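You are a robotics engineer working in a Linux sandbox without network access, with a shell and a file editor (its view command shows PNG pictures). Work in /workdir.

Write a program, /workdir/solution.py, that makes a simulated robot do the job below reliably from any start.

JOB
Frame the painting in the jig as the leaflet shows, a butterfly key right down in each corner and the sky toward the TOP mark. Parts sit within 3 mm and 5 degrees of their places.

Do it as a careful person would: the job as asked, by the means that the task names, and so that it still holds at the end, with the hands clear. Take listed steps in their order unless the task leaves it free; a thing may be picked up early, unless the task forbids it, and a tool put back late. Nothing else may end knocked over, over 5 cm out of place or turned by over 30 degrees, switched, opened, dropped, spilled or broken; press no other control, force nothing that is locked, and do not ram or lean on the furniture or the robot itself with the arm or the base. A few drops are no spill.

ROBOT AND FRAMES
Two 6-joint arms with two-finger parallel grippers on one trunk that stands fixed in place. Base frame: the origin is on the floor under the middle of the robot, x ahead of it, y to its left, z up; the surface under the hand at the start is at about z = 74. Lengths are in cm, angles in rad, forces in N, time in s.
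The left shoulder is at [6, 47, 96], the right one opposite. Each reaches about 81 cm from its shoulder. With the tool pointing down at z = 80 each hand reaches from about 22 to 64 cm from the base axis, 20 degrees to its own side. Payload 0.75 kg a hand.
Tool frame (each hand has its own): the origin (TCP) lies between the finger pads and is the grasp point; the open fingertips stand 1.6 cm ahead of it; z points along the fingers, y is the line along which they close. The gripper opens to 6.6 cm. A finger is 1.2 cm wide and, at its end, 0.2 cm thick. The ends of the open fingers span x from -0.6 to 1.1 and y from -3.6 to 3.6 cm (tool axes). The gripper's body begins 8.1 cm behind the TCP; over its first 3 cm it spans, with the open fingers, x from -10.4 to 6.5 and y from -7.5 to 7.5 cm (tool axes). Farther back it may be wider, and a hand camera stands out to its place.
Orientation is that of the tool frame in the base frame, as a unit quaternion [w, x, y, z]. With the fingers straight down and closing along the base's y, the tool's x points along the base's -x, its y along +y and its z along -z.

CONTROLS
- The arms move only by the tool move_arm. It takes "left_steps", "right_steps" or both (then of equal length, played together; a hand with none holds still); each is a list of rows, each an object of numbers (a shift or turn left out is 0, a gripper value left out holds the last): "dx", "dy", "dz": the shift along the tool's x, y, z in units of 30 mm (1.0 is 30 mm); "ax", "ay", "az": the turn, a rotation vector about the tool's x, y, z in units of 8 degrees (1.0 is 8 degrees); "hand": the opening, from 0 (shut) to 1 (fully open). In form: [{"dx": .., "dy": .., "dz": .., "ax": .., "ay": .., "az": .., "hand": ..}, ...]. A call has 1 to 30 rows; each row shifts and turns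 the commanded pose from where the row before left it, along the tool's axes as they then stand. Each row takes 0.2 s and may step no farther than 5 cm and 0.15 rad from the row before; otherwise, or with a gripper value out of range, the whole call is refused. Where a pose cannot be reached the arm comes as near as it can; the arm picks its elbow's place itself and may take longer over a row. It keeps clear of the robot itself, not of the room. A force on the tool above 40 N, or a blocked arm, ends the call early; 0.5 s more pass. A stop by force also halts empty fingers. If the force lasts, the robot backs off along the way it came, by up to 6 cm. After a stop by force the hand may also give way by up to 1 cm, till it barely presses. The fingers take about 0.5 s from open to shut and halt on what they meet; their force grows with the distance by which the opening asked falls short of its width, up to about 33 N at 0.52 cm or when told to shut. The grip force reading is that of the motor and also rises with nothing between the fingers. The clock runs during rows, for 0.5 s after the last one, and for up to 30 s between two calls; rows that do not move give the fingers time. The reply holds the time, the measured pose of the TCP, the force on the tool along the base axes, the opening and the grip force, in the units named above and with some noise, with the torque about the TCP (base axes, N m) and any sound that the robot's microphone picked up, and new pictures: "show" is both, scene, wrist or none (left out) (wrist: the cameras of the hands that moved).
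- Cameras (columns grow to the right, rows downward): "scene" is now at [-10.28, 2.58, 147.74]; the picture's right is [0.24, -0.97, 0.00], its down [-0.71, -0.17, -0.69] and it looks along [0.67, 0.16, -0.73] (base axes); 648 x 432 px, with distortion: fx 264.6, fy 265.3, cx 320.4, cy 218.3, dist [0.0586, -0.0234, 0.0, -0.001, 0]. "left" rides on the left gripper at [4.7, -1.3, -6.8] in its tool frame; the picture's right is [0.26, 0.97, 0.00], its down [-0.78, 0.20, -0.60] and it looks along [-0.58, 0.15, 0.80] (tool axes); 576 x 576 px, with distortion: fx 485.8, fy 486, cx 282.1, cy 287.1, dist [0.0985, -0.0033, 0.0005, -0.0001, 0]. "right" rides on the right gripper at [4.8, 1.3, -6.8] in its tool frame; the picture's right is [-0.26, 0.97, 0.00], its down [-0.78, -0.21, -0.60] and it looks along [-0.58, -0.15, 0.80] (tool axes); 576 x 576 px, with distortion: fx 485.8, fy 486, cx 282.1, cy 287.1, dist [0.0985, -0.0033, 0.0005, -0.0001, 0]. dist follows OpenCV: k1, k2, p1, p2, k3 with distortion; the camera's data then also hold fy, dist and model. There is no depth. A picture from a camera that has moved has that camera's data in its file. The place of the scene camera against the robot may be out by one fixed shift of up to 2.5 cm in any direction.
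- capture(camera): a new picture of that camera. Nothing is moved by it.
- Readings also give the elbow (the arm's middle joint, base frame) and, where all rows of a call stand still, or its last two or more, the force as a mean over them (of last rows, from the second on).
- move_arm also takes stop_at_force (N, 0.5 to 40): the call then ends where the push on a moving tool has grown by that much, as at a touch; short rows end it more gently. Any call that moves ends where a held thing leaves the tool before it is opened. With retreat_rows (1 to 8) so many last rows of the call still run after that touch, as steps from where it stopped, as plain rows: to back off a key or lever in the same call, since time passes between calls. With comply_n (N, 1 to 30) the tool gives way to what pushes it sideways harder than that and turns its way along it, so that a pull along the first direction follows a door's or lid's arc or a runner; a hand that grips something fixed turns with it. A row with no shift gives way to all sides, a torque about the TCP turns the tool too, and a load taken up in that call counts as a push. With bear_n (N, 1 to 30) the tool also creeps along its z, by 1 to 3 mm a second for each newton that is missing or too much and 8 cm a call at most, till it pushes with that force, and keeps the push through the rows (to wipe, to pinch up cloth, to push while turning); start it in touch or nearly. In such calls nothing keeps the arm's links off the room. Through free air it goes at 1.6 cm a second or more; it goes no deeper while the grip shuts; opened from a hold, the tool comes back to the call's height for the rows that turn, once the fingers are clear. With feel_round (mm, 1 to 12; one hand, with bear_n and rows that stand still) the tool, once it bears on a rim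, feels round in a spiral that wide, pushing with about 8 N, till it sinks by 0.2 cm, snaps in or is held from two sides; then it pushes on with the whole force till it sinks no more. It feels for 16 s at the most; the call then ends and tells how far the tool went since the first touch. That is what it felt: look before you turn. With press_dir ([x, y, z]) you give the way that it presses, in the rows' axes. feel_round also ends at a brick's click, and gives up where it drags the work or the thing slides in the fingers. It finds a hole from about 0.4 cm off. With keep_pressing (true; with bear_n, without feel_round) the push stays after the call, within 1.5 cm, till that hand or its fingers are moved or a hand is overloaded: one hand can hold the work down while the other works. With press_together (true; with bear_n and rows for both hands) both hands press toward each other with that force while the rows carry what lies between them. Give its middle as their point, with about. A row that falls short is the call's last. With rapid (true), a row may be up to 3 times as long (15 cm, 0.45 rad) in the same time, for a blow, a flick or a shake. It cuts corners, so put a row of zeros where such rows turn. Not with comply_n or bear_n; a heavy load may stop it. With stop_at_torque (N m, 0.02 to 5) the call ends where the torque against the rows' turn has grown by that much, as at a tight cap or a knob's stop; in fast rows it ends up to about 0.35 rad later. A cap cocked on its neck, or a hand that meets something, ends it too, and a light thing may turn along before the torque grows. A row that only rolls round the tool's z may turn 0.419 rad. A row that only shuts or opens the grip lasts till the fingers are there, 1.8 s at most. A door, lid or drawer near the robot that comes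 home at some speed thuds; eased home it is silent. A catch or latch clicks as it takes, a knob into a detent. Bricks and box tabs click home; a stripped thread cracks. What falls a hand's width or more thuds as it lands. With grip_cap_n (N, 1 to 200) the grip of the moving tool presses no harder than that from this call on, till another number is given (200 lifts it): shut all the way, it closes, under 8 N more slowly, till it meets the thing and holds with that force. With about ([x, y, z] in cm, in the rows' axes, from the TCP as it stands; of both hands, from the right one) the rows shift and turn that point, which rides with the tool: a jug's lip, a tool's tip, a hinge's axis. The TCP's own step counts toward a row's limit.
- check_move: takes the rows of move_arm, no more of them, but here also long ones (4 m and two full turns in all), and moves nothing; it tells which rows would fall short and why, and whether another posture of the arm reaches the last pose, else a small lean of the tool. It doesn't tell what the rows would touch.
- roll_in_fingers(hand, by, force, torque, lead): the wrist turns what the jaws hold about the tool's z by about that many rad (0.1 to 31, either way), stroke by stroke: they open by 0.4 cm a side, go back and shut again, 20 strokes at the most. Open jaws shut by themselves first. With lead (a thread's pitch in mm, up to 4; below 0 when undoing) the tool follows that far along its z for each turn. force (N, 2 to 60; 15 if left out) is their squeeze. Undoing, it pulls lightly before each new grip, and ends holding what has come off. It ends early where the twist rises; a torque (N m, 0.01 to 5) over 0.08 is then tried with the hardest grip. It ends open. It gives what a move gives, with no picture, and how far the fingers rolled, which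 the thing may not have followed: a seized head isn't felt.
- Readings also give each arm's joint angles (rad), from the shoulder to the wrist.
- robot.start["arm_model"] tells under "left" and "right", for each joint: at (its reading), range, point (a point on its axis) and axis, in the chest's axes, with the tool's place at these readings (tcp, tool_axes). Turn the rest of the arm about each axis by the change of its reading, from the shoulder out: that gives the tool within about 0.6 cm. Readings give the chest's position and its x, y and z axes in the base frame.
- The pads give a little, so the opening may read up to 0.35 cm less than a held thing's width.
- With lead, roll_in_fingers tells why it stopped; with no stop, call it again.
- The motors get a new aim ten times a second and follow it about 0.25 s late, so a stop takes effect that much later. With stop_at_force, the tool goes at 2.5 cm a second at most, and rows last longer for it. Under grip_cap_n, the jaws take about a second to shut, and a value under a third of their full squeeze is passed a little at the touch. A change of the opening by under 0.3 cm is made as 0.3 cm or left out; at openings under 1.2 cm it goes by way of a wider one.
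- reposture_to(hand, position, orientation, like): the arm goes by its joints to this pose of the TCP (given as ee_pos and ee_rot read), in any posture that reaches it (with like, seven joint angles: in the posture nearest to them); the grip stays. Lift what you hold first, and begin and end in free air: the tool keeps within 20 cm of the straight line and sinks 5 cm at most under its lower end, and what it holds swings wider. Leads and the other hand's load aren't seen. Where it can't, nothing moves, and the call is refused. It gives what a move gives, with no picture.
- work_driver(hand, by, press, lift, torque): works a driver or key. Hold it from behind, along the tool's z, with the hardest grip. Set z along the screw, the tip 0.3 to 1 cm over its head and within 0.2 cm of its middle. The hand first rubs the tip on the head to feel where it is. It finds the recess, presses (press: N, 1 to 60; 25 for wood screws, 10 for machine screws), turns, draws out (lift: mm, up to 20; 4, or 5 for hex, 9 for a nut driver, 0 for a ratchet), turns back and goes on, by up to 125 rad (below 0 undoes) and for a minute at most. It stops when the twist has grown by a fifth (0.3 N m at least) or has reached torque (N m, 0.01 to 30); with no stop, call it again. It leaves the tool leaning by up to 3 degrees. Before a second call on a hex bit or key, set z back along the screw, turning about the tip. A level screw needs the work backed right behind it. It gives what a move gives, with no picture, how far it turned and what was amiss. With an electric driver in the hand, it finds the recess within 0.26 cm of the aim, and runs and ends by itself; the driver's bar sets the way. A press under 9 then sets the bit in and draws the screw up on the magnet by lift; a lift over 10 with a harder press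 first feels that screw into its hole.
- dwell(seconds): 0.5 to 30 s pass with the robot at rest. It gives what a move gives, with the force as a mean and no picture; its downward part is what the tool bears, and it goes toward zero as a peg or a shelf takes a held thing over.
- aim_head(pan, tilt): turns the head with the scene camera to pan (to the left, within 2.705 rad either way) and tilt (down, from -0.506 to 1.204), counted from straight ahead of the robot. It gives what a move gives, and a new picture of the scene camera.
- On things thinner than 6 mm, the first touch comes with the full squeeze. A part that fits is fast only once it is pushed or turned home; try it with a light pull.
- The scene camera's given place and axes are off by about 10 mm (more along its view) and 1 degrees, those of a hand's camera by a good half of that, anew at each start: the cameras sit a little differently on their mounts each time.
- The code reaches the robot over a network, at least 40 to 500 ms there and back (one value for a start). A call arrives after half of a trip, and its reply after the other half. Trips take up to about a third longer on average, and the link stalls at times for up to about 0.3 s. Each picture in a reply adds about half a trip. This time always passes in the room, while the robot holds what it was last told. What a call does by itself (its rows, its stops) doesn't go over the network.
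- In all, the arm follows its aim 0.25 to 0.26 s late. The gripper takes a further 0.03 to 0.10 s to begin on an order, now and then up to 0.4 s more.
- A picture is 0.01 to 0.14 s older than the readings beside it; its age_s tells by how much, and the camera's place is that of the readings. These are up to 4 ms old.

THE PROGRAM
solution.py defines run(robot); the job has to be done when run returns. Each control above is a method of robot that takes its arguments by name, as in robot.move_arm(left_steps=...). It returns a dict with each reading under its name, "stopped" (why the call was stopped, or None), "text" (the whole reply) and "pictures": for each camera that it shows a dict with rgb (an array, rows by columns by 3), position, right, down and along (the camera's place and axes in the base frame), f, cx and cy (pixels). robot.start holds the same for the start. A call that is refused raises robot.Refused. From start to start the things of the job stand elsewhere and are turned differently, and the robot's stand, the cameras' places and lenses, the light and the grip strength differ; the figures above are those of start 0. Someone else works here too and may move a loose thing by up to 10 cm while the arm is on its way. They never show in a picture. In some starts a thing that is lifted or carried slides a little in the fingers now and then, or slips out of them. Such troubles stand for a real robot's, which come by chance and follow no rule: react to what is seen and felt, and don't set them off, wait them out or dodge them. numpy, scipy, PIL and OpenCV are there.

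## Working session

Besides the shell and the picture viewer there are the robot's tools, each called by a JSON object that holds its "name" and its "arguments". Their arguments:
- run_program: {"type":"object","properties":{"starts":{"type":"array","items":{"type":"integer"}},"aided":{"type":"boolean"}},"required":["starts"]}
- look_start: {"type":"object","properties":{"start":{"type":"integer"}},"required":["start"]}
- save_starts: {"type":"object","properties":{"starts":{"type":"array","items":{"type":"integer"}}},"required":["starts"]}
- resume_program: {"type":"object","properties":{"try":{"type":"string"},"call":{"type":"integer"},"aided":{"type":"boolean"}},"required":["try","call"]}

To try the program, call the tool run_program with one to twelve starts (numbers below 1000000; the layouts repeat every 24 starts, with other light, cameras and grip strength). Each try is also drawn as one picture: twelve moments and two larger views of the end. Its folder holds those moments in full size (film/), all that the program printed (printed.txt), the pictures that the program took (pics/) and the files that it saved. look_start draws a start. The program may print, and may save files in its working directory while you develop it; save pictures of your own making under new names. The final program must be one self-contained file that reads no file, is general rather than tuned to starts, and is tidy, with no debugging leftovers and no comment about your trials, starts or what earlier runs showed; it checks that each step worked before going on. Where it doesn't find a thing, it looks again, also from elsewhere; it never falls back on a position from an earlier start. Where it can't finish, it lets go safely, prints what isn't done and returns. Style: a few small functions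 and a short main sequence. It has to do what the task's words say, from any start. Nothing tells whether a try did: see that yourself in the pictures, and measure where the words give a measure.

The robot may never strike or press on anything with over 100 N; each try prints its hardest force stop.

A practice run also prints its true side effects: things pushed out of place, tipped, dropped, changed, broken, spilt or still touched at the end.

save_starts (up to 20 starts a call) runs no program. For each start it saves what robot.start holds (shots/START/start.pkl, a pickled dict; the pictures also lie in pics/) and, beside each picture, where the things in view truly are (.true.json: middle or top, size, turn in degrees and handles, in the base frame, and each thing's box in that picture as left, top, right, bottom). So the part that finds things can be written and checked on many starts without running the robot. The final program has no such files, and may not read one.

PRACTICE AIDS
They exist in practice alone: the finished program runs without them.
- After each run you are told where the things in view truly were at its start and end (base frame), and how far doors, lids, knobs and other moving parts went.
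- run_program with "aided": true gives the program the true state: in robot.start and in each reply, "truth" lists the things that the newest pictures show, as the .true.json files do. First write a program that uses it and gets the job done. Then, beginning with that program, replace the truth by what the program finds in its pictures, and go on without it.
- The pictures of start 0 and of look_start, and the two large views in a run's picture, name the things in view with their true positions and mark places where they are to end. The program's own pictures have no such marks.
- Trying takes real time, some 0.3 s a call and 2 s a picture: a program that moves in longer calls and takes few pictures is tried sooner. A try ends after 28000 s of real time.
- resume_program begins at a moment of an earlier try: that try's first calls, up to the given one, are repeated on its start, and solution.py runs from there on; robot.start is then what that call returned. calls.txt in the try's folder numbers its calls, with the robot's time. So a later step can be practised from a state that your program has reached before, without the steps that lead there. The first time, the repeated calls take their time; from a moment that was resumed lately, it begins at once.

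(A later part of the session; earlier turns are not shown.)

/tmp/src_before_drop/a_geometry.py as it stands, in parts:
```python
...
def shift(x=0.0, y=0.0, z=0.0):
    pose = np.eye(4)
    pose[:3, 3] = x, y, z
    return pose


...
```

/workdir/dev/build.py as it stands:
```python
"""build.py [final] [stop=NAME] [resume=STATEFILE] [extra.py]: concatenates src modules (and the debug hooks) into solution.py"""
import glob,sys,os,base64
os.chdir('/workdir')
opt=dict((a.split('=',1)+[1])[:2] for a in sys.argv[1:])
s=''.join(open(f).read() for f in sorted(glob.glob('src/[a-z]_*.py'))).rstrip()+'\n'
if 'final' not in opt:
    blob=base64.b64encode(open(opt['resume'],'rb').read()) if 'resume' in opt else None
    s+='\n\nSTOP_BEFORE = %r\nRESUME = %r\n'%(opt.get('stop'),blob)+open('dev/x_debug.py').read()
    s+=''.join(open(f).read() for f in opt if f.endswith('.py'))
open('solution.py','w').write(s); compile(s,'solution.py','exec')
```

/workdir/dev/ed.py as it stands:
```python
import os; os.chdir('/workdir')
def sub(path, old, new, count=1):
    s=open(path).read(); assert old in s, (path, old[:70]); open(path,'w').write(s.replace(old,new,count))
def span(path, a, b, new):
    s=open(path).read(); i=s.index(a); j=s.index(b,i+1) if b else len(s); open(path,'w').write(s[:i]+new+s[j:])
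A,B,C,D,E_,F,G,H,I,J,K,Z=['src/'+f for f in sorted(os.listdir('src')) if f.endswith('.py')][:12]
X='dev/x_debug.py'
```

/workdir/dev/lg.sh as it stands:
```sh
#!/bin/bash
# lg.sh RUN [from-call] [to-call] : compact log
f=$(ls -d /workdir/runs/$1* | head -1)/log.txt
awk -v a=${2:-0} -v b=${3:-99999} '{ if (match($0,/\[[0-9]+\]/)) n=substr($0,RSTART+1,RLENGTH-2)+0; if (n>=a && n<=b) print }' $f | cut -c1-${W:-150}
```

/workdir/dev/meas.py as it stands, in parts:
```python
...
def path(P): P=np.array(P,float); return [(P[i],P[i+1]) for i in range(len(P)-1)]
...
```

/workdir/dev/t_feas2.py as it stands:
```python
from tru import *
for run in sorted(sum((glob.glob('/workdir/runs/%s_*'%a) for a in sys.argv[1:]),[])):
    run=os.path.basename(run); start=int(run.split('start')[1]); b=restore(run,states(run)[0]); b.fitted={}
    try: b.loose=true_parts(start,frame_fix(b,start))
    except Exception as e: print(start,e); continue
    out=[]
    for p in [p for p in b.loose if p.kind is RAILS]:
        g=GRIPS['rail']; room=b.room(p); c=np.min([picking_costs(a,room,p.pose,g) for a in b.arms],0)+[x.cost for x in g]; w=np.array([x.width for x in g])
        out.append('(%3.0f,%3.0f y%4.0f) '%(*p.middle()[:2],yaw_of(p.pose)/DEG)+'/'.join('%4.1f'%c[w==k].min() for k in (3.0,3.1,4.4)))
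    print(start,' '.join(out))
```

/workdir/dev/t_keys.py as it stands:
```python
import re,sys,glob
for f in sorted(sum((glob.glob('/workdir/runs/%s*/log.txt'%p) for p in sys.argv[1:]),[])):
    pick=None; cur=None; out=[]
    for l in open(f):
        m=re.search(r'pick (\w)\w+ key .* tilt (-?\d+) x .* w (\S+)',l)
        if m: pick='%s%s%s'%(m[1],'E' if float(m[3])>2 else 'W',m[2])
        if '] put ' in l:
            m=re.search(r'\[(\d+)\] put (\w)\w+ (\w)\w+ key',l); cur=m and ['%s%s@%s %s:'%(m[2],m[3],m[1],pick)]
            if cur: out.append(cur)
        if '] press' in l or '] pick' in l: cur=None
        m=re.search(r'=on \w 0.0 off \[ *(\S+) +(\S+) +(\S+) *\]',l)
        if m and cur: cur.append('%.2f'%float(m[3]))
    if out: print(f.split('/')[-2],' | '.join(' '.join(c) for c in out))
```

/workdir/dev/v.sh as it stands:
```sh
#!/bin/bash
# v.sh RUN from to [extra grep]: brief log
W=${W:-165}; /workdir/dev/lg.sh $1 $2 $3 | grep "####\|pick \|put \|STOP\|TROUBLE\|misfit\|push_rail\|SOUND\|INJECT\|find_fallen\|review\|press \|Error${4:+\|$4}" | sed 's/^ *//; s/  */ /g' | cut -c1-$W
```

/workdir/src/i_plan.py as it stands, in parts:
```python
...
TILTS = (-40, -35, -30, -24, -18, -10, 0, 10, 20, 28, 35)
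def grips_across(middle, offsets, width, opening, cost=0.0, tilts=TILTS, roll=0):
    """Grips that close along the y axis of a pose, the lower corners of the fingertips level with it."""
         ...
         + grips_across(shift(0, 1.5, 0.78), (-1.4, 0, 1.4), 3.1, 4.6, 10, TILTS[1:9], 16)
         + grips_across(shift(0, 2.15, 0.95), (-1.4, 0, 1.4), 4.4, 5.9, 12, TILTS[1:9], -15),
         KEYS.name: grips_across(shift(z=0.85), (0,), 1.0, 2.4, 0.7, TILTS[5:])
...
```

```bash
cd /workdir/dev; sed -i 's/states(run)\[0\]/states(run)[-1]/' t_feas2.py; python3 t_feas2.py 027 2>&1 | sed 's/ inf/  - /g'; ls ../runs | cut -d_ -f1 | uniq -c | tr '\n' ' '
```

```text
24 ( 40, 13 y  -1)  0.1/10.1/12.1 ( 44, 20 y   7)  0.1/10.1/12.1 ( 42, 32 y 154)  0.1/11.0/12.1 ( 60, 27 y -86)  7.1/10.1/  - 
25 ( 39, 14 y  13)  0.1/10.4/12.1 ( 41, 22 y   3)  0.1/10.1/12.1 ( 42, 31 y 167)  0.1/10.2/12.1 ( 62, 20 y-120)   - /10.1/  - 
26 ( 33, 13 y  10)  0.1/10.1/12.3 ( 39, 22 y  -5)  0.1/10.1/12.1 ( 39, 34 y -10)  0.1/10.1/12.4 ( 58, 23 y 100)  0.1/  - /12.1
27 ( 29,  1 y  92)  0.1/10.1/12.1 ( 41, 21 y-129)  0.1/10.7/12.1 ( 38, 37 y  19)   - /  - /  -  ( 58, 24 y -94)  9.7/10.1/  - 
28 ( 39, 14 y   5)  0.1/10.1/12.1 ( 35, 26 y  34)  0.7/10.1/14.9 ( 36, 38 y 177)   - /  - /  -  ( 56, 22 y  95)  7.4/  - /12.1
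29 ( 33, 18 y  -4)  0.1/10.1/12.1 ( 37, 25 y-178)  0.1/10.1/12.1 ( 37, 38 y 155)  0.1/17.4/12.1 ( 54, 27 y  99)  0.1/  - /12.1
30 ( 38, 17 y   1)  0.1/10.1/12.1 ( 41, 26 y   1)  0.1/10.1/12.1 ( 40, 36 y-174)  0.1/10.2/12.1 ( 55, 29 y  88)  2.1/  - /12.1
31 ( 34, 11 y  -4)  0.1/10.1/12.1 ( 35, 19 y  -3)  0.1/10.1/12.1 ( 39, 31 y  -2)  0.1/10.1/  -  ( 53, 22 y  90)  0.1/  - /12.1
32 ( 42, 18 y  -7)  0.1/10.1/12.1 ( 42, 26 y  -4)  0.1/10.1/12.1 ( 39, 38 y 145)  0.1/10.6/12.1 ( 57, 27 y -87)  0.1/10.1/  - 
33 ( 42, 15 y   1)  0.1/10.1/13.6 ( 39, 21 y 180)  0.1/10.1/13.6 ( 38, 34 y   9)  0.1/10.1/12.4 ( 58, 22 y -96)  0.1/10.1/  - 
34 ( 34,  1 y  -4)  0.1/10.3/12.1 ( 36, 11 y  -1)  0.1/10.1/12.1 ( 34, 22 y -19)  0.1/10.1/20.2 ( 54, 17 y -81)   - /17.1/  - 
35 ( 36, 13 y  46)  0.4/11.9/12.3 ( 41, 25 y  -3)  0.1/10.1/12.1 ( 41, 35 y  -7)  0.1/10.1/12.1 ( 58, 31 y -96)  2.7/10.1/  - 
      1 002       1 004       1 005       2 006       3 007       1 008       1 009       1 010       1 011       1 012       1 013       1 014       1 015       1 016       1 017       1 018       1 019       1 020       1 021       1 022       1 023       1 024       1 025       4 026      12 027       5 028       1 029       1 030       5 031 
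```

```bash
cd /workdir; python3 - <<'E'
import sys; sys.path.insert(0,'dev')
from ed import *
sub(I,"grips_across(shift(0, 2.15, 0.95), (-1.4, 0, 1.4), 4.4, 5.9, 12, TILTS[1:9], -15)","grips_across(shift(0, 1.5, 1.17), (-1.4, 0, 1.4), 3.05, 4.4, 10, TILTS[1:9], -8)")
E
cd dev; sed -i 's/(3.0,3.1,4.4)/(3.0,3.1,3.05)/' t_feas2.py;  python3 t_feas2.py 027 2>&1 | sed 's/ inf/  - /g' | cut -c1-3,97-; cd ..; python3 dev/build.py; grep -n "pivot\|tilt .* w 3.1" runs/031*/log.txt | head
```

```text
24 ( 60, 27 y -86)  7.1/10.1/  - 
25 ( 62, 20 y-120)   - /10.1/  - 
26 ( 58, 23 y 100)  0.1/  - /10.1
27 ( 58, 24 y -94)  9.7/10.1/  - 
28 ( 56, 22 y  95)  7.4/  - /10.4
29 ( 54, 27 y  99)  0.1/  - /10.1
30 ( 55, 29 y  88)  2.1/  - /10.7
31 ( 53, 22 y  90)  0.1/  - /10.1
32 ( 57, 27 y -87)  0.1/10.1/  - 
33 ( 58, 22 y -96)  0.1/10.1/12.0
34 ( 54, 17 y -81)   - /17.1/  - 
35 ( 58, 31 y -96)  2.7/10.1/  - 
runs/031_start48/log.txt:338:[123] pick left rail (61.68 30.36 74.00 y-84.7 t0.0) tilt 10 x 0.1 w 3.1
runs/031_start61/log.txt:2631:[827] pick right rail (56.11 -1.88 75.23 y-90.2 t0.4) tilt -23 x -0.1 w 3.1
runs/031_start62/log.txt:316:[121] pick left rail (40.46 33.84 74.00 y3.1 t0.0) tilt -10 x -1.5 w 3.1
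```

{"name": "run_program", "arguments": {"starts": [73,75,76,77,78,79,80,81,82,83]}}

```text
start 73: the program ran to its end; ended at 1738 s after 696 calls; force stops 0; side effects: none; picture: runs/032_start73/film.png
truly, at the start (base frame, cm): walnut rail middle [39.7, 13.6, 74.9], turned 14.0 degrees; butterfly key middle [67.0, -11.6, 74.8], turned -171.0 degrees; walnut rail middle [41.0, 22.2, 74.9], turned 4.0 degrees; butterfly key middle [57.9, -21.8, 74.8], turned 162.0 degrees; walnut rail middle [42.0, 30.6, 74.9], turned 168.0 degrees; butterfly key middle [53.0, -30.6, 74.8], turned 45.0 degrees; walnut rail middle [61.9, 20.2, 74.9], turned -119.0 degrees; butterfly key middle [42.8, -34.0, 74.8], turned 106.0 degrees; barn panel middle [35.7, -33.8, 75.0], turned -171.0 degrees; spruce panel middle [35.6, -19.1, 75.0], turned -90.0 degrees; floor slat middle [40.7, 44.3, 74.7], turned -1.0 degrees; floor slat middle [40.7, 50.9, 74.7], turned 1.0 degrees; carrier end middle [56.0, 50.5, 81.5], turned -180.0 degrees; floor slat middle [40.7, 57.5, 74.7], turned 0.0 degrees; bit holder middle [36.7, 65.5, 74.8], turned 0.0 degrees; soccer ball middle [79.3, 34.3, 84.2], turned -73.0 degrees
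truly, at the end (base frame, cm): walnut rail middle [43.2, -2.0, 76.1], turned -90.0 degrees; butterfly key middle [67.0, -11.6, 74.8], turned -171.0 degrees; walnut rail middle [57.0, -2.0, 76.1], turned 90.0 degrees; butterfly key middle [57.7, 5.6, 76.6], turned 133.0 degrees; walnut rail middle [50.1, 5.0, 76.1], turned 180.0 degrees; butterfly key middle [42.6, -9.6, 76.6], turned 134.0 degrees; walnut rail middle [50.1, -9.0, 76.1], turned 0.0 degrees; butterfly key middle [57.7, -9.6, 76.6], turned 45.0 degrees; barn panel middle [35.7, -33.8, 75.0], turned -171.0 degrees; spruce panel middle [35.6, -19.1, 75.0], turned -90.0 degrees; floor slat middle [40.7, 50.9, 74.7], turned 1.0 degrees; floor slat middle [40.7, 44.3, 74.7], turned -1.0 degrees; floor slat middle [40.7, 57.5, 74.7], turned 0.0 degrees; bit holder middle [36.7, 65.5, 74.8], turned 0.0 degrees; handle key middle [38.1, 74.2, 77.3], turned 0.0 degrees; carrier end middle [56.0, 50.5, 81.5], turned -180.0 degrees
At the top right key: the key slipped out
At the top left key: the key slipped out
At the bottom right key: the key is not where it was
At the bottom right key: the key is not where it was
At the bottom left key: no key is to be had
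At the bottom left key: no key is to be had
At the bottom left key: no key is to be had
Not done: bottom left key, barn panel, spruce panel

start 75: the program ran to its end; ended at 1017 s after 499 calls; force stops 0; side effects: none; picture: runs/032_start75/film.png
truly, at the start (base frame, cm): walnut rail middle [32.5, -1.5, 74.9], turned 92.0 degrees; butterfly key middle [62.1, -20.8, 74.8], turned -73.0 degrees; walnut rail middle [44.6, 17.7, 74.9], turned -129.0 degrees; butterfly key middle [59.0, -17.1, 74.8], turned 163.0 degrees; walnut rail middle [41.3, 34.3, 74.9], turned 19.0 degrees; butterfly key middle [50.5, -18.5, 74.8], turned 89.0 degrees; walnut rail middle [61.5, 21.4, 74.9], turned -94.0 degrees; butterfly key middle [58.3, -34.3, 74.8], turned -46.0 degrees; barn panel middle [51.9, -30.3, 75.0], turned -4.0 degrees; spruce panel middle [36.0, -25.7, 75.0], turned 168.0 degrees; floor slat middle [40.7, 44.3, 74.7], turned -1.0 degrees; floor slat middle [40.7, 50.9, 74.7], turned 1.0 degrees; carrier end middle [56.0, 50.5, 81.5], turned -180.0 degrees
truly, at the end (base frame, cm): walnut rail middle [43.2, -2.1, 76.1], turned -90.0 degrees; butterfly key middle [42.6, 5.5, 76.6], turned 46.0 degrees; walnut rail middle [57.2, -2.0, 76.1], turned 90.0 degrees; butterfly key middle [42.6, -9.6, 76.6], turned -43.0 degrees; walnut rail middle [50.2, 4.9, 76.1], turned -180.0 degrees; butterfly key middle [57.8, -9.6, 76.6], turned 46.0 degrees; walnut rail middle [50.2, -9.0, 76.1], turned 0.0 degrees; butterfly key middle [57.8, 5.6, 76.6], turned 135.0 degrees; barn panel middle [50.2, 0.9, 77.0], turned -90.0 degrees; spruce panel middle [50.2, -5.1, 77.0], turned -89.0 degrees; floor slat middle [40.7, 50.9, 74.7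], turned 1.0 degrees; floor slat middle [40.7, 44.3, 74.7], turned -1.0 degrees; floor slat middle [40.7, 57.5, 74.7], turned 0.0 degrees; bit holder middle [36.7, 65.5, 74.8], turned 0.0 degrees; handle key middle [38.1, 74.2, 77.3], turned 0.0 degrees; carrier end middle [56.0, 50.5, 81.5], turned -180.0 degrees
At the spruce panel: the spruce panel does not sit right

start 76: the program ran to its end; ended at 1368 s after 607 calls; force stops 2, the hardest at 42 N; side effects: none; picture: runs/032_start76/film.png
truly, at the start (base frame, cm): walnut rail middle [42.2, 14.1, 74.9], turned 5.0 degrees; butterfly key middle [53.2, -23.1, 74.8], turned -153.0 degrees; walnut rail middle [38.2, 26.0, 74.9], turned 34.0 degrees; butterfly key middle [57.0, -19.0, 74.8], turned 30.0 degrees; walnut rail middle [38.7, 37.5, 74.9], turned 177.0 degrees; butterfly key middle [56.3, -33.2, 74.8], turned 140.0 degrees; walnut rail middle [58.7, 21.4, 74.9], turned 95.0 degrees; butterfly key middle [61.2, -19.6, 74.8], turned 128.0 degrees; barn panel middle [40.7, -33.7, 75.0], turned -101.0 degrees; spruce panel middle [32.9, -3.3, 75.0], turned -175.0 degrees; floor slat middle [40.7, 44.3, 74.7], turned -1.0 degrees; floor slat middle [40.7, 50.9, 74.7], turned 1.0 degrees; carrier end middle [56.0, 50.5, 81.5], turned -180.0 degrees; floor slat middle [40.7, 57.5, 74.7], turned 0.0 degrees; soccer ball middle [74.5, 40.7, 84.2], turned -112.0 degrees
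truly, at the end (base frame, cm): walnut rail middle [57.2, -2.0, 76.1], turned 90.0 degrees; butterfly key middle [42.6, -9.6, 76.6], turned 133.0 degrees; walnut rail middle [43.2, -2.0, 76.1], turned -90.0 degrees; butterfly key middle [42.6, 5.6, 76.6], turned 43.0 degrees; walnut rail middle [50.1, -9.0, 76.1], turned 0.0 degrees; butterfly key middle [57.8, -9.6, 76.6], turned -135.0 degrees; walnut rail middle [50.2, 4.9, 76.1], turned -180.0 degrees; butterfly key middle [57.8, 5.6, 76.6], turned -44.0 degrees; barn panel middle [50.2, 0.9, 77.0], turned -90.0 degrees; spruce panel middle [50.2, -5.0, 77.0], turned -90.0 degrees; floor slat middle [40.7, 50.9, 74.7], turned 1.0 degrees; floor slat middle [40.7, 44.3, 74.7], turned -1.0 degrees; floor slat middle [40.7, 57.5, 74.7], turned 0.0 degrees; bit holder middle [36.7, 65.5, 74.8], turned 0.0 degrees; handle key middle [38.1, 74.2, 77.3], turned 0.0 degrees; carrier end middle [56.0, 50.5, 81.5], turned -180.0 degrees
At the bottom rail: the rail is not where it was
At the right rail: no rail is to be had
At the right rail: no rail is to be had
At the right rail: the left arm was stopped: stopped in row 11 (left hand): the force on the tool passed its limit at 42 N (the readings are from after the stop); the commanded pose is now the measured one
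At the right rail: the left arm was stopped: stopped in row 11 (left hand): the force on the tool passed its limit at 40 N (the readings are from after the stop); the commanded pose is now the measured one
At the spruce panel: the spruce panel does not sit right

start 77: the program ran to its end; ended at 980 s after 457 calls; force stops 0; side effects: none; picture: runs/032_start77/film.png
truly, at the start (base frame, cm): walnut rail middle [35.1, 14.7, 74.9], turned -5.0 degrees; butterfly key middle [50.4, -19.1, 74.8], turned 33.0 degrees; walnut rail middle [39.3, 22.0, 74.9], turned -179.0 degrees; butterfly key middle [53.4, -27.8, 74.8], turned -8.0 degrees; walnut rail middle [39.2, 34.7, 74.9], turned 154.0 degrees; butterfly key middle [52.9, -38.0, 74.8], turned 24.0 degrees; walnut rail middle [55.9, 23.6, 74.9], turned 98.0 degrees; butterfly key middle [57.6, -41.0, 74.8], turned -20.0 degrees; barn panel middle [41.9, -33.7, 75.0], turned 177.0 degrees; spruce panel middle [37.4, -19.7, 75.0], turned 103.0 degrees; floor slat middle [35.7, 44.3, 74.7], turned -1.0 degrees; carrier end middle [51.0, 50.5, 81.5], turned -180.0 degrees; floor slat middle [35.7, 50.9, 74.7], turned 1.0 degrees; floor slat middle [35.7, 57.5, 74.7], turned 0.0 degrees; soccer ball middle [75.2, 42.5, 84.2], turned -123.0 degrees
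truly, at the end (base frame, cm): walnut rail middle [52.1, -2.0, 76.1], turned 90.0 degrees; butterfly key middle [52.7, -9.6, 76.6], turned 45.0 degrees; walnut rail middle [45.1, -9.0, 76.1], turned 0.0 degrees; butterfly key middle [52.7, 5.6, 76.6], turned -47.0 degrees; walnut rail middle [38.2, -2.1, 76.1], turned -90.0 degrees; butterfly key middle [37.5, -9.7, 76.6], turned -45.0 degrees; walnut rail middle [45.1, 4.9, 76.1], turned -180.0 degrees; butterfly key middle [37.6, 5.5, 76.6], turned -134.0 degrees; barn panel middle [45.2, 0.9, 77.0], turned -90.0 degrees; spruce panel middle [45.1, -5.0, 77.0], turned -90.0 degrees; floor slat middle [35.7, 50.9, 74.7], turned 1.0 degrees; floor slat middle [35.7, 44.3, 74.7], turned -1.0 degrees; floor slat middle [35.7, 57.5, 74.7], turned 0.0 degrees; bit holder middle [31.7, 65.5, 74.8], turned 0.0 degrees; carrier end middle [51.0, 50.5, 81.5], turned -180.0 degrees; handle key middle [33.1, 74.2, 77.3], turned 0.0 degrees
At the bottom rail: the rail slipped out
At the barn panel: the barn panel is not where it was

start 78: the program ran to its end; ended at 1227 s after 539 calls; force stops 0; side effects: none; picture: runs/032_start78/film.png
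truly, at the start (base frame, cm): walnut rail middle [38.5, 13.9, 74.9], turned 1.0 degrees; butterfly key middle [51.9, -21.2, 74.8], turned -25.0 degrees; walnut rail middle [41.9, 22.4, 74.9], turned 1.0 degrees; butterfly key middle [56.9, -19.2, 74.8], turned 19.0 degrees; walnut rail middle [40.6, 32.2, 74.9], turned -174.0 degrees; butterfly key middle [65.0, -15.9, 74.8], turned 27.0 degrees; walnut rail middle [56.3, 25.7, 74.9], turned 88.0 degrees; butterfly key middle [47.9, -36.2, 74.8], turned -20.0 degrees; barn panel middle [41.1, -21.8, 75.0], turned 70.0 degrees; spruce panel middle [32.1, -8.4, 75.0], turned -174.0 degrees; floor slat middle [40.7, 44.3, 74.7], turned -1.0 degrees; floor slat middle [40.7, 50.9, 74.7], turned 1.0 degrees; carrier end middle [56.0, 50.5, 81.5], turned -180.0 degrees; floor slat middle [40.7, 57.5, 74.7], turned 0.0 degrees; soccer ball middle [74.6, 36.4, 84.2], turned -107.0 degrees; bit holder middle [36.7, 65.5, 74.8], turned 0.0 degrees
truly, at the end (base frame, cm): walnut rail middle [50.2, 4.9, 76.1], turned -180.0 degrees; butterfly key middle [42.6, 5.5, 76.6], turned -135.0 degrees; walnut rail middle [57.1, -2.0, 76.1], turned 90.0 degrees; butterfly key middle [57.7, 5.6, 76.6], turned 135.0 degrees; walnut rail middle [43.2, -2.1, 76.1], turned -90.0 degrees; butterfly key middle [42.6, -9.7, 76.6], turned -45.0 degrees; walnut rail middle [50.1, -9.0, 76.1], turned 0.0 degrees; butterfly key middle [57.8, -9.6, 76.6], turned -135.0 degrees; barn panel middle [50.2, 1.0, 77.0], turned -90.0 degrees; spruce panel middle [50.2, -5.1, 77.0], turned -89.0 degrees; floor slat middle [40.7, 50.9, 74.7], turned 1.0 degrees; floor slat middle [40.7, 44.3, 74.7], turned -1.0 degrees; floor slat middle [40.7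, 57.5, 74.7], turned 0.0 degrees; bit holder middle [36.7, 65.5, 74.8], turned 0.0 degrees; handle key middle [38.1, 74.2, 77.3], turned 0.0 degrees; carrier end middle [56.0, 50.5, 81.5], turned -180.0 degrees
At the top left key: the key slipped out
At the top left key: the key slipped out
At the bottom left key: the key slipped out
At the barn panel: the barn panel slipped out

start 79: the program ran to its end; ended at 946 s after 483 calls; force stops 0; side effects: none; picture: runs/032_start79/film.png
truly, at the start (base frame, cm): walnut rail middle [32.7, 9.9, 74.9], turned -5.0 degrees; butterfly key middle [52.1, -21.3, 74.8], turned -116.0 degrees; walnut rail middle [34.2, 18.1, 74.9], turned -4.0 degrees; butterfly key middle [46.9, -34.8, 74.8], turned -160.0 degrees; walnut rail middle [37.5, 30.1, 74.9], turned -3.0 degrees; butterfly key middle [51.6, -37.6, 74.8], turned -91.0 degrees; walnut rail middle [51.4, 20.6, 74.9], turned 89.0 degrees; butterfly key middle [45.7, -40.5, 74.8], turned -23.0 degrees; barn panel middle [28.9, -30.4, 75.0], turned 7.0 degrees; spruce panel middle [42.2, -26.6, 75.0], turned 104.0 degrees; floor slat middle [35.7, 39.3, 74.7], turned -1.0 degrees; carrier end middle [51.0, 45.5, 81.5], turned -180.0 degrees; floor slat middle [35.7, 45.9, 74.7], turned 1.0 degrees; soccer ball middle [65.1, 40.4, 84.2], turned -107.0 degrees; floor slat middle [35.7, 52.5, 74.7], turned 0.0 degrees; blue bench tray middle [66.6, 37.4, 75.1], turned -96.0 degrees
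truly, at the end (base frame, cm): walnut rail middle [45.3, -0.1, 76.1], turned 179.0 degrees; butterfly key middle [37.5, -14.6, 76.6], turned 133.0 degrees; walnut rail middle [52.1, -7.1, 76.1], turned 90.0 degrees; butterfly key middle [52.8, 0.5, 76.6], turned -47.0 degrees; walnut rail middle [45.1, -14.0, 76.1], turned 0.0 degrees; butterfly key middle [37.7, 0.6, 76.6], turned 44.0 degrees; walnut rail middle [38.2, -7.0, 76.1], turned -90.0 degrees; butterfly key middle [52.7, -14.7, 76.6], turned 44.0 degrees; barn panel middle [45.2, -4.1, 77.0], turned -90.0 degrees; spruce panel middle [45.2, -10.1, 77.0], turned -90.0 degrees; floor slat middle [35.7, 52.5, 74.7], turned 0.0 degrees; floor slat middle [35.7, 45.9, 74.7], turned 1.0 degrees; bit holder middle [31.7, 60.5, 74.8], turned 0.0 degrees; floor slat middle [35.7, 39.3, 74.7], turned -1.0 degrees; handle key middle [33.1, 69.2, 77.3], turned 0.0 degrees; carrier end middle [51.0, 45.5, 81.5], turned -180.0 degrees
At the bottom rail: the rail slipped out
At the right rail: the rail is not where it was
At the spruce panel: the spruce panel does not sit right

start 80: the program ran to its end; ended at 983 s after 499 calls; force stops 0; side effects: none; picture: runs/032_start80/film.png
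truly, at the start (base frame, cm): walnut rail middle [42.7, 14.6, 74.9], turned -7.0 degrees; butterfly key middle [67.0, -18.6, 74.8], turned 119.0 degrees; walnut rail middle [42.6, 22.4, 74.9], turned -4.0 degrees; butterfly key middle [68.7, -26.8, 74.8], turned -145.0 degrees; walnut rail middle [40.1, 34.2, 74.9], turned 145.0 degrees; butterfly key middle [62.4, -22.7, 74.8], turned 81.0 degrees; walnut rail middle [57.4, 23.7, 74.9], turned -87.0 degrees; butterfly key middle [54.7, -35.0, 74.8], turned 144.0 degrees; barn panel middle [37.7, -22.5, 75.0], turned -75.0 degrees; spruce panel middle [52.7, -25.1, 75.0], turned -58.0 degrees; floor slat middle [40.7, 44.3, 74.7], turned -1.0 degrees; floor slat middle [40.7, 50.9, 74.7], turned 1.0 degrees; carrier end middle [56.0, 50.5, 81.5], turned -180.0 degrees; floor slat middle [40.7, 57.5, 74.7], turned 0.0 degrees; bit holder middle [36.7, 65.5, 74.8], turned 0.0 degrees; soccer ball middle [74.2, 39.4, 84.2], turned -93.0 degrees
truly, at the end (base frame, cm): walnut rail middle [50.3, 5.0, 76.1], turned 180.0 degrees; butterfly key middle [42.7, 5.6, 76.6], turned -136.0 degrees; walnut rail middle [57.2, -2.0, 76.1], turned 90.0 degrees; butterfly key middle [42.6, -9.5, 76.6], turned 132.0 degrees; walnut rail middle [43.3, -2.0, 76.1], turned -90.0 degrees; butterfly key middle [57.9, 5.6, 76.6], turned 135.0 degrees; walnut rail middle [50.1, -8.9, 76.1], turned 0.0 degrees; butterfly key middle [57.8, -9.6, 76.6], turned -136.0 degrees; barn panel middle [50.2, 1.0, 77.0], turned -90.0 degrees; spruce panel middle [50.2, -5.0, 77.0], turned -90.0 degrees; floor slat middle [40.7, 50.9, 74.7], turned 1.0 degrees; floor slat middle [40.7, 44.3, 74.7], turned -1.0 degrees; floor slat middle [40.7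, 57.5, 74.7], turned 0.0 degrees; bit holder middle [36.7, 65.5, 74.8], turned 0.0 degrees; handle key middle [38.1, 74.2, 77.3], turned 0.0 degrees; carrier end middle [56.0, 50.5, 81.5], turned -180.0 degrees

start 81: the program ran to its end; ended at 1227 s after 581 calls; force stops 0; side effects: none; picture: runs/032_start81/film.png
truly, at the start (base frame, cm): walnut rail middle [41.7, 14.5, 74.9], turned 0.0 degrees; butterfly key middle [59.6, -18.5, 74.8], turned 25.0 degrees; walnut rail middle [39.4, 20.5, 74.9], turned 179.0 degrees; butterfly key middle [49.6, -25.9, 74.8], turned -174.0 degrees; walnut rail middle [38.5, 33.3, 74.9], turned 8.0 degrees; butterfly key middle [57.5, -33.5, 74.8], turned -32.0 degrees; walnut rail middle [58.1, 21.5, 74.9], turned -97.0 degrees; butterfly key middle [47.5, -36.6, 74.8], turned 128.0 degrees; barn panel middle [35.8, -33.9, 75.0], turned -58.0 degrees; spruce panel middle [33.1, 4.2, 75.0], turned 34.0 degrees; floor slat middle [40.7, 44.3, 74.7], turned -1.0 degrees; floor slat middle [40.7, 50.9, 74.7], turned 1.0 degrees; carrier end middle [56.0, 50.5, 81.5], turned -180.0 degrees; floor slat middle [40.7, 57.5, 74.7], turned 0.0 degrees
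truly, at the end (base frame, cm): walnut rail middle [50.3, 5.0, 76.1], turned 180.0 degrees; butterfly key middle [42.7, 5.7, 76.6], turned 44.0 degrees; walnut rail middle [43.3, -1.9, 76.1], turned -90.0 degrees; butterfly key middle [42.6, -9.5, 76.6], turned -45.0 degrees; walnut rail middle [57.2, -2.0, 76.1], turned 90.0 degrees; walnut rail middle [50.3, -9.0, 76.1], turned 0.0 degrees; barn panel middle [50.3, 1.1, 77.0], turned -90.0 degrees; spruce panel middle [50.3, -5.0, 77.0], turned -90.0 degrees; floor slat middle [40.7, 50.9, 74.7], turned 1.0 degrees; floor slat middle [40.7, 44.3, 74.7], turned -1.0 degrees; floor slat middle [40.7, 57.5, 74.7], turned 0.0 degrees; bit holder middle [36.7, 65.5, 74.8], turned 0.0 degrees; handle key middle [38.1, 74.2, 77.3], turned 0.0 degrees; carrier end middle [56.0, 50.5, 81.5], turned -180.0 degrees; slotted stand middle [35.7, 80.6, 74.9], turned -90.0 degrees; carrier divider middle [33.3, 83.0, 76.4], turned 0.0 degrees
At the left rail: the rail slipped out
At the bottom left key: the key is not where it was
At the spruce panel: the spruce panel slipped out
At the spruce panel: the spruce panel does not sit right
At the spruce panel: the spruce panel does not sit right

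start 82: the program ran to its end; ended at 1375 s after 607 calls; force stops 0; side effects: none; picture: runs/032_start82/film.png
truly, at the start (base frame, cm): walnut rail middle [35.3, 3.6, 74.9], turned -3.0 degrees; butterfly key middle [63.1, -24.1, 74.8], turned -150.0 degrees; walnut rail middle [37.3, 14.1, 74.9], turned 0.0 degrees; butterfly key middle [45.0, -31.9, 74.8], turned 163.0 degrees; walnut rail middle [35.3, 24.6, 74.9], turned -18.0 degrees; butterfly key middle [51.8, -44.0, 74.8], turned -112.0 degrees; walnut rail middle [55.3, 20.0, 74.9], turned -80.0 degrees; butterfly key middle [59.5, -45.7, 74.8], turned -119.0 degrees; barn panel middle [36.8, -43.6, 75.0], turned -173.0 degrees; spruce panel middle [32.9, -30.4, 75.0], turned -115.0 degrees; floor slat middle [35.7, 34.3, 74.7], turned -1.0 degrees; carrier end middle [51.0, 40.5, 81.5], turned -180.0 degrees; floor slat middle [35.7, 40.9, 74.7], turned 1.0 degrees; soccer ball middle [71.2, 29.5, 84.2], turned -106.0 degrees; floor slat middle [35.7, 47.5, 74.7], turned 0.0 degrees; blue bench tray middle [72.7, 26.6, 75.1], turned -95.0 degrees
truly, at the end (base frame, cm): walnut rail middle [52.1, -12.0, 76.1], turned 89.0 degrees; butterfly key middle [37.7, -4.4, 76.6], turned -135.0 degrees; walnut rail middle [38.3, -11.9, 76.1], turned -90.0 degrees; walnut rail middle [45.2, -5.1, 76.1], turned 180.0 degrees; walnut rail middle [45.1, -18.9, 76.1], turned 0.0 degrees; butterfly key middle [37.5, -19.5, 76.6], turned 134.0 degrees; barn panel middle [45.1, -9.0, 77.0], turned -91.0 degrees; spruce panel middle [45.1, -15.0, 77.0], turned -91.0 degrees; bit holder middle [31.7, 55.5, 74.8], turned 0.0 degrees; handle key middle [33.1, 64.2, 77.3], turned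 0.0 degrees; floor slat middle [35.7, 47.5, 74.7], turned 0.0 degrees; floor slat middle [35.7, 40.9, 74.7], turned 1.0 degrees; floor slat middle [35.7, 34.3, 74.7], turned -1.0 degrees; slotted stand middle [30.7, 70.6, 74.9], turned -90.0 degrees; carrier divider middle [28.3, 73.0, 76.4], turned 0.0 degrees; carrier divider middle [33.1, 73.0, 76.4], turned 0.0 degrees
At the bottom left key: the key slipped out
At the bottom left key: the key is not where it was
At the bottom left key: the key is not where it was
At the bottom left key: the grip on the key failed
At the bottom left key: the key is not where it was
At the spruce panel: the spruce panel does not sit right

start 83: the program ran to its end; ended at 1319 s after 535 calls; force stops 0; side effects: fr key3 on the floor; picture: runs/032_start83/film.png
truly, at the start (base frame, cm): walnut rail middle [36.5, 10.1, 74.9], turned 47.0 degrees; butterfly key middle [61.1, -20.8, 74.8], turned 130.0 degrees; walnut rail middle [41.3, 22.9, 74.9], turned -3.0 degrees; butterfly key middle [65.2, -17.1, 74.8], turned 17.0 degrees; walnut rail middle [42.0, 32.3, 74.9], turned -7.0 degrees; butterfly key middle [64.4, -27.4, 74.8], turned -174.0 degrees; walnut rail middle [58.3, 28.3, 74.9], turned -96.0 degrees; butterfly key middle [69.0, -29.0, 74.8], turned 155.0 degrees; barn panel middle [37.5, -34.6, 75.0], turned 53.0 degrees; spruce panel middle [50.4, -25.3, 75.0], turned -165.0 degrees; floor slat middle [40.7, 44.3, 74.7], turned -1.0 degrees; floor slat middle [40.7, 50.9, 74.7], turned 1.0 degrees; carrier end middle [56.0, 50.5, 81.5], turned -180.0 degrees; floor slat middle [40.7, 57.5, 74.7], turned 0.0 degrees; soccer ball middle [77.8, 35.3, 84.2], turned -107.0 degrees
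truly, at the end (base frame, cm): walnut rail middle [57.2, -2.0, 76.1], turned 90.0 degrees; butterfly key middle [57.9, 5.6, 76.6], turned 135.0 degrees; walnut rail middle [43.4, -1.9, 76.1], turned -90.0 degrees; butterfly key middle [42.8, -9.5, 76.6], turned -47.0 degrees; walnut rail middle [50.3, 5.0, 76.1], turned 180.0 degrees; butterfly key middle [57.9, -9.6, 76.6], turned -133.0 degrees; walnut rail middle [50.3, -8.9, 76.1], turned 0.0 degrees; barn panel middle [37.5, -34.6, 75.0], turned 53.0 degrees; spruce panel middle [50.4, -25.3, 75.0], turned -165.0 degrees; floor slat middle [40.7, 50.9, 74.7], turned 1.0 degrees; floor slat middle [40.7, 44.3, 74.7], turned -1.0 degrees; floor slat middle [40.7, 57.5, 74.7], turned 0.0 degrees; bit holder middle [36.7, 65.5, 74.8], turned 0.0 degrees; handle key middle [38.1, 74.2, 77.3], turned 0.0 degrees; carrier end middle [56.0, 50.5, 81.5], turned -180.0 degrees; slotted stand middle [35.7, 80.6, 74.9], turned -90.0 degrees
truly, parts that move: third grey pliers jaw turns from 0 (shut) to 28 (open) degrees: 13.1 at the start, 13.1 to 13.1 on the way, 13.1 at the end
At the bottom left key: the right hand cannot reach there
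At the bottom left key: the key slipped out
At the bottom left key: no key is to be had
At the bottom left key: no key is to be had
At the bottom left key: no key is to be had
Not done: bottom left key, barn panel, spruce panel
```

```bash
cd /workdir; W=200 dev/v.sh 032_start73 0 2000 "inspect" | grep -v "misfit\|press " | tail -n +12 | head -70
```

```text
[58] push_rail (55.14 -1.40 75.20 y106.0 t0.0)
[70] #### fill bottom rail t=166 real=192
[70] pick left rail (39.44 12.47 74.00 y12.9 t0.0) tilt -18 x 0.1 w 3.0
[81] put bottom rail (40.00 -1.00 75.20 y-91.3 t0.0)
[107] push_rail (40.12 -1.25 75.20 y-91.0 t0.0)
[119] #### fill left rail t=262 real=287
[119] pick left rail (42.20 33.57 74.00 y167.3 t0.0) tilt -10 x -0.1 w 3.0
[129] put left rail (49.26 7.85 75.20 y178.7 t0.0)
[161] #### fill right rail t=344 real=378
[161] pick left rail (59.44 21.75 74.00 y-120.3 t0.0) tilt -10 x -0.1 w 3.1
[176] put table (35.00 10.00 74.00 y90.0 t0.0)
[188] pick right rail (35.06 9.77 74.00 y90.1 t0.0) tilt -18 x 0.1 w 3.0
[201] put right rail (48.84 -10.25 75.20 y-1.3 t0.0)
[214] #### fill top right key t=469 real=513
[214] inspect [ 56.6 -21.2 74.8]
[216] =inspect b?[ 34. -32.8] s?[ 34. -18.4] k?[ 41.2 -33. ] k?[ 51.4 -30.2] k?[54.8 43.8] k[ 56.3 -21. ] k[ 51.2 -29.6]
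[216] inspect [ 41.2 -33. 74.8]
[218] =inspect b?[ 34. -32.8] k?[ 51.4 -30.2] k?[54.8 43.8] k[ 56.3 -21. ] k[ 51.2 -29.6] k[ 40.8 -33. ] s?[ 34. -18.4]
[218] inspect [ 51.4 -30.2 74.8]
[220] =inspect b?[ 34. -32.8] k?[54.8 43.8] k[ 56.3 -21. ] k[ 51.1 -29.7] k[ 40.8 -33. ] s?[ 34. -18.4]
[220] inspect [54.8 43.8 74.8]
[223] =inspect b?[ 34. -32.8] k[ 56.3 -21. ] k[ 51.1 -29.7] k[ 40.8 -33. ] s?[ 34. -18.4]
[223] pick right key (56.32 -21.04 74.00 y160.0 t0.0) tilt 20 x -0.1 w 1.0
[245] put top right key (56.44 -8.93 75.80 y-136.8 t0.0)
[265] STOP stopped in row 6 (right hand): the held thing left the tool; the commanded pose is now the measured one [] 6.6 0.0
[266] TROUBLE the key slipped out
[266] #### fill top right key t=594 real=679
[268] find_fallen key [56.68 -8.78 78.15]
[270] =find_fallen ['(55.88 -9.35 78.14 y35.3 t93.3) mid [55.29 -9.89 78.09]'] | truth []
[270] pick right key (55.88 -9.35 78.14 y35.3 t93.3) tilt 60 x 0.0 w 1.1
[283] put table (45.00 -32.00 74.25 y120.0 t15.0)
[295] pick right key (40.84 -32.99 74.00 y103.7 t0.0) tilt 20 x 0.1 w 1.0
[311] put top right key (56.44 -8.83 75.80 y43.6 t0.0)
[342] #### fill top left key t=787 real=902
[342] pick right key (51.10 -29.75 74.00 y43.6 t0.0) tilt -10 x -0.0 w 2.2
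[357] put table (33.00 -2.00 74.00 y75.0 t0.0)
[367] pick left key (32.99 -1.89 74.00 y75.4 t0.0) tilt 28 x -0.2 w 1.0
[387] put top left key (56.66 6.37 75.80 y133.8 t0.0)
[397] STOP stopped in row 4 (left hand): the held thing left the tool; the commanded pose is now the measured one [] 0.0 3.17
[398] TROUBLE the key slipped out
[398] #### fill top left key t=911 real=1027
[400] find_fallen key [56.25 6.08 80.36]
[402] =find_fallen ['(47.34 0.82 76.17 y21.1 t91.1) mid [48.14 0.87 76.15]'] | truth []
[402] pick right key (47.34 0.82 76.17 y21.1 t91.1) tilt -60 x 0.0 w 1.1
[417] put table (51.00 -32.00 75.10 y-60.0 t90.0)
[430] pick right key (44.98 -31.94 74.00 y119.8 t0.0) tilt -10 x 0.0 w 2.2
[448] put table (31.00 6.00 74.00 y45.0 t0.0)
[459] pick left key (31.00 6.11 74.00 y45.2 t0.0) tilt 28 x -0.2 w 1.0
[478] put top left key (56.60 6.21 75.80 y133.8 t0.0)
[507] #### fill bottom right key t=1166 real=1296
[507] pick right key (51.15 -32.09 75.10 y45.9 t90.0) tilt 60 x 0.0 w 1.1
[510] TROUBLE the key is not where it was
[510] #### fill bottom right key t=1181 real=1310
[510] inspect [ 50.76 -31.39 75.1 ]
[512] =inspect b?[ 34. -32.8] s?[ 34. -18.4] k[ 51. -32.2]
[512] pick right key (51.01 -32.19 75.10 y86.7 t90.0) tilt 60 x 0.0 w 1.1
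[514] TROUBLE the key is not where it was
[514] #### fill bottom right key t=1190 real=1322
[514] inspect [ 50.61 -31.49 75.1 ]
[516] =inspect b?[ 34. -32.8] s?[ 34. -18.4] k[ 51. -32.2]
[516] pick right key (50.99 -32.20 75.10 y-110.6 t90.0) tilt -60 x 0.0 w 1.1
[534] put table (53.00 -34.00 74.25 y90.0 t15.0)
[545] pick right key (53.23 -33.83 74.00 y90.3 t0.0) tilt -10 x 0.0 w 2.2
[561] put bottom right key (41.22 -8.68 75.80 y133.9 t0.0)
[586] #### fill bottom left key t=1336 real=1453
[589] inspect [ 65.6 -11.2 74.8]
[592] =inspect b?[ 34. -32.8] s?[ 34. -18.4] k?[54.8 43.8] k?[ 30. -27.6] k[ 65.5 -11.1]
[592] inspect [ 51 -36]
[594] =inspect k?[54.8 43.8] k?[ 30. -27.6] k[ 65.5 -11.1] b[ 33.9 -32.6] s?[ 34. -18.4]
[594] inspect [ 51 -18]
```

```bash
cd /workdir; W=220 dev/v.sh 032_start83 0 2000 | grep -v "misfit\|press " | tail -n +16 | head -40
```

```text
[180] #### fill top right key t=371 real=416
[189] pick right key (61.12 -25.07 74.00 y6.4 t0.0) tilt 20 x 0.1 w 1.0
[211] put top right key (54.27 -7.36 75.80 y45.1 t0.0)
[236] #### fill top left key t=489 real=553
[236] pick right key (57.77 -18.56 74.00 y130.8 t0.0) tilt -10 x -0.0 w 2.2
[253] put table (31.00 2.00 74.00 y45.0 t0.0)
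[269] pick left key (31.03 2.01 74.00 y44.8 t0.0) tilt 28 x -0.2 w 1.0
[290] put top left key (54.27 7.73 75.80 y135.6 t0.0)
[310] #### fill bottom right key t=648 real=730
[310] pick right key (61.73 -14.79 74.00 y17.2 t0.0) tilt 28 x 0.2 w 1.0
[326] put bottom right key (39.25 -7.51 75.80 y-44.6 t0.0)
[349] #### fill bottom left key t=722 real=810
[354] pick right key (65.67 -26.71 74.00 y-24.9 t0.0) tilt -30 x 0.2 w 1.0
[375] put bottom left key (39.17 7.77 75.80 y45.4 t0.0)
[391] TROUBLE the right hand cannot reach there
[391] #### fill bottom left key t=802 real=892
[392] put table (33.00 12.00 74.00 y75.0 t0.0)
[394] STOP stopped in row 6 (right hand): the held thing left the tool; the commanded pose is now the measured one [] 6.6 0.0
[395] TROUBLE the key slipped out
[395] #### fill bottom left key t=813 real=907
[397] find_fallen key [38.75 8.1 81.07]
[404] =find_fallen ['(37.64 7.55 75.80 y-89.2 t91.7) mid [36.84 7.54 75.78]'] | truth []
[447] #### fill bottom left key t=1019 real=1169
[490] #### fill bottom left key t=1164 real=1306
[535] #### end t=1319 real=1440
```

```bash
cd /workdir; for r in 73 77 78 79 81 82 83; do echo "== $r"; grep -B4 "left the tool\|slipped out" runs/032_start$r/log.txt | grep -v "=align\|^--" | grep -v TROUBLE | sed 's/^ *//; s/  */ /g' | cut -c1-130; done; python3 dev/t_keys.py 032
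```

```text
== 73
[265] STOP stopped in row 6 (right hand): the held thing left the tool; the commanded pose is now the measured one [] 6.6 0.0
[397] STOP stopped in row 4 (left hand): the held thing left the tool; the commanded pose is now the measured one [] 0.0 3.17
== 77
[86] =to l 1.2 off [-0.04 -0.09 0.08] [-0.1 -0.2 0. ] F[-3. 1. 2.]
[86] on l 1.2 off [-0.04 -0.09 0.08] [-0.1 -0.2 0. ] F[-3. 1. 2.]
[87] =on l 0.0 off [-0.11 -0.03 -0.04] [ 0. 0. -0.] F[-4. 2. 2.]
[88] =fingers_to 0.00 -> 2.91
[89] STOP stopped in row 6 (left hand): the held thing left the tool; the commanded pose is now the measured one [] 0.0 6.59
== 78
[269] =on l 0.0 off [ 0.21 -0.02 0.35] [-0.2 0.1 0. ] F[ 0. -1. 1.]
[270] =fingers_to 0.00 -> 0.96
[271] =fingers_to 1.56 -> 1.56
[272] =fingers_to 0.00 -> 0.92
[273] STOP stopped in row 4 (left hand): the held thing left the tool; the commanded pose is now the measured one [] 0.0 3.2
[299] =to r 2.2 off [0.2 0.02 0.31] [-0.1 0. -0. ] F[ 0. -1. 1.]
[301] STOP stopped in row 6 (right hand): the held thing left the tool; the commanded pose is now the measured one [] 6.6 0.0
[462] =line_up (45.08 5.59 77.12 y44.8 t1.1) truth []
[463] =fingers_to 1.32 -> 1.32
[503] STOP stopped in row 7 (right hand): the held thing left the tool; the commanded pose is now the measured one [] 6.6 0.0
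== 79
[83] =route l q[0.96 0.91 0.95 0.31 0.98 2.49] miss [ 1. -3. 8. -5. -1. 1.]
[86] STOP stopped in row 7 (left hand): the held thing left the tool; the commanded pose is now the measured one [] 0.0 6.6
== 81
[110] =fingers_to 0.00 -> 2.91
[111] put left rail (47.98 5.85 75.20 y-179.7 t0.0)
[113] STOP stopped in row 16 (left hand): the held thing left the tool; the commanded pose is now the measured one [] 0.0 6.6
[490] STOP stopped in row 18 (right hand): the held thing left the tool; the commanded pose is now the measured one [] 6.56 0.0
== 82
[372] =on r 0.0 off [-0.1 -0. 0.04] [-0.3 0. 0.4] F[-4. -3. 2.]
[373] =fingers_to 0.00 -> 0.88
[374] =fingers_to 1.48 -> 1.48
[375] =fingers_to 0.00 -> 0.86
[376] STOP stopped in row 4 (right hand): the held thing left the tool; the commanded pose is now the measured one [] 4.01 0.0
== 83
[394] STOP stopped in row 6 (right hand): the held thing left the tool; the commanded pose is now the measured one [] 6.6 0.0
032_start73 tr@245 rW20: | tr@311 rW20: -0.10 | tl@387 lW28: | tl@478 lW28: 0.06 | br@561 rE-10: -0.05
032_start75 tr@207 rW20: -0.06 | tl@280 lW28: -0.09 | br@322 rE-10: 0.11 | bl@389 lE0: -0.03
032_start76 tr@323 rW20: -0.01 | tl@396 lW28: -0.11 | br@442 rE-10: -0.31 | bl@485 rW20: -0.05
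032_start77 tr@219 rE-10: -0.30 | tl@263 rE35: -0.14 | br@313 rE-10: -0.05 | bl@353 rW-10: -0.09
032_start78 tr@203 rW20: -0.20 | tl@326 lW28: -0.10 | br@365 rW28: -0.21 | bl@444 rW20: 0.70
032_start79 tr@235 rE-10: -0.25 | tl@284 rE28: -0.11 | br@333 rE-10: -0.03 | bl@374 rE-10: -0.08
032_start80 tr@213 rW20: -0.01 | tl@285 lW28: 0.10 | br@324 rW28: -0.19 | bl@397 lE0: 0.01
032_start81 tr@220 rW28: -0.08 | tl@296 lW28: -0.17 | br@354 rE-10: 0.04 | bl@402 rW20: 0.25
032_start82 tr@221 rE-10: -0.23 | tl@264 rE20: -0.12 | br@310 rE-10: 0.50 0.23 | bl@498 lE-24: 0.16
032_start83 tr@211 rW20: -0.05 | tl@290 lW28: -0.06 | br@326 rW28: 0.06 | bl@375 rW-30:
```

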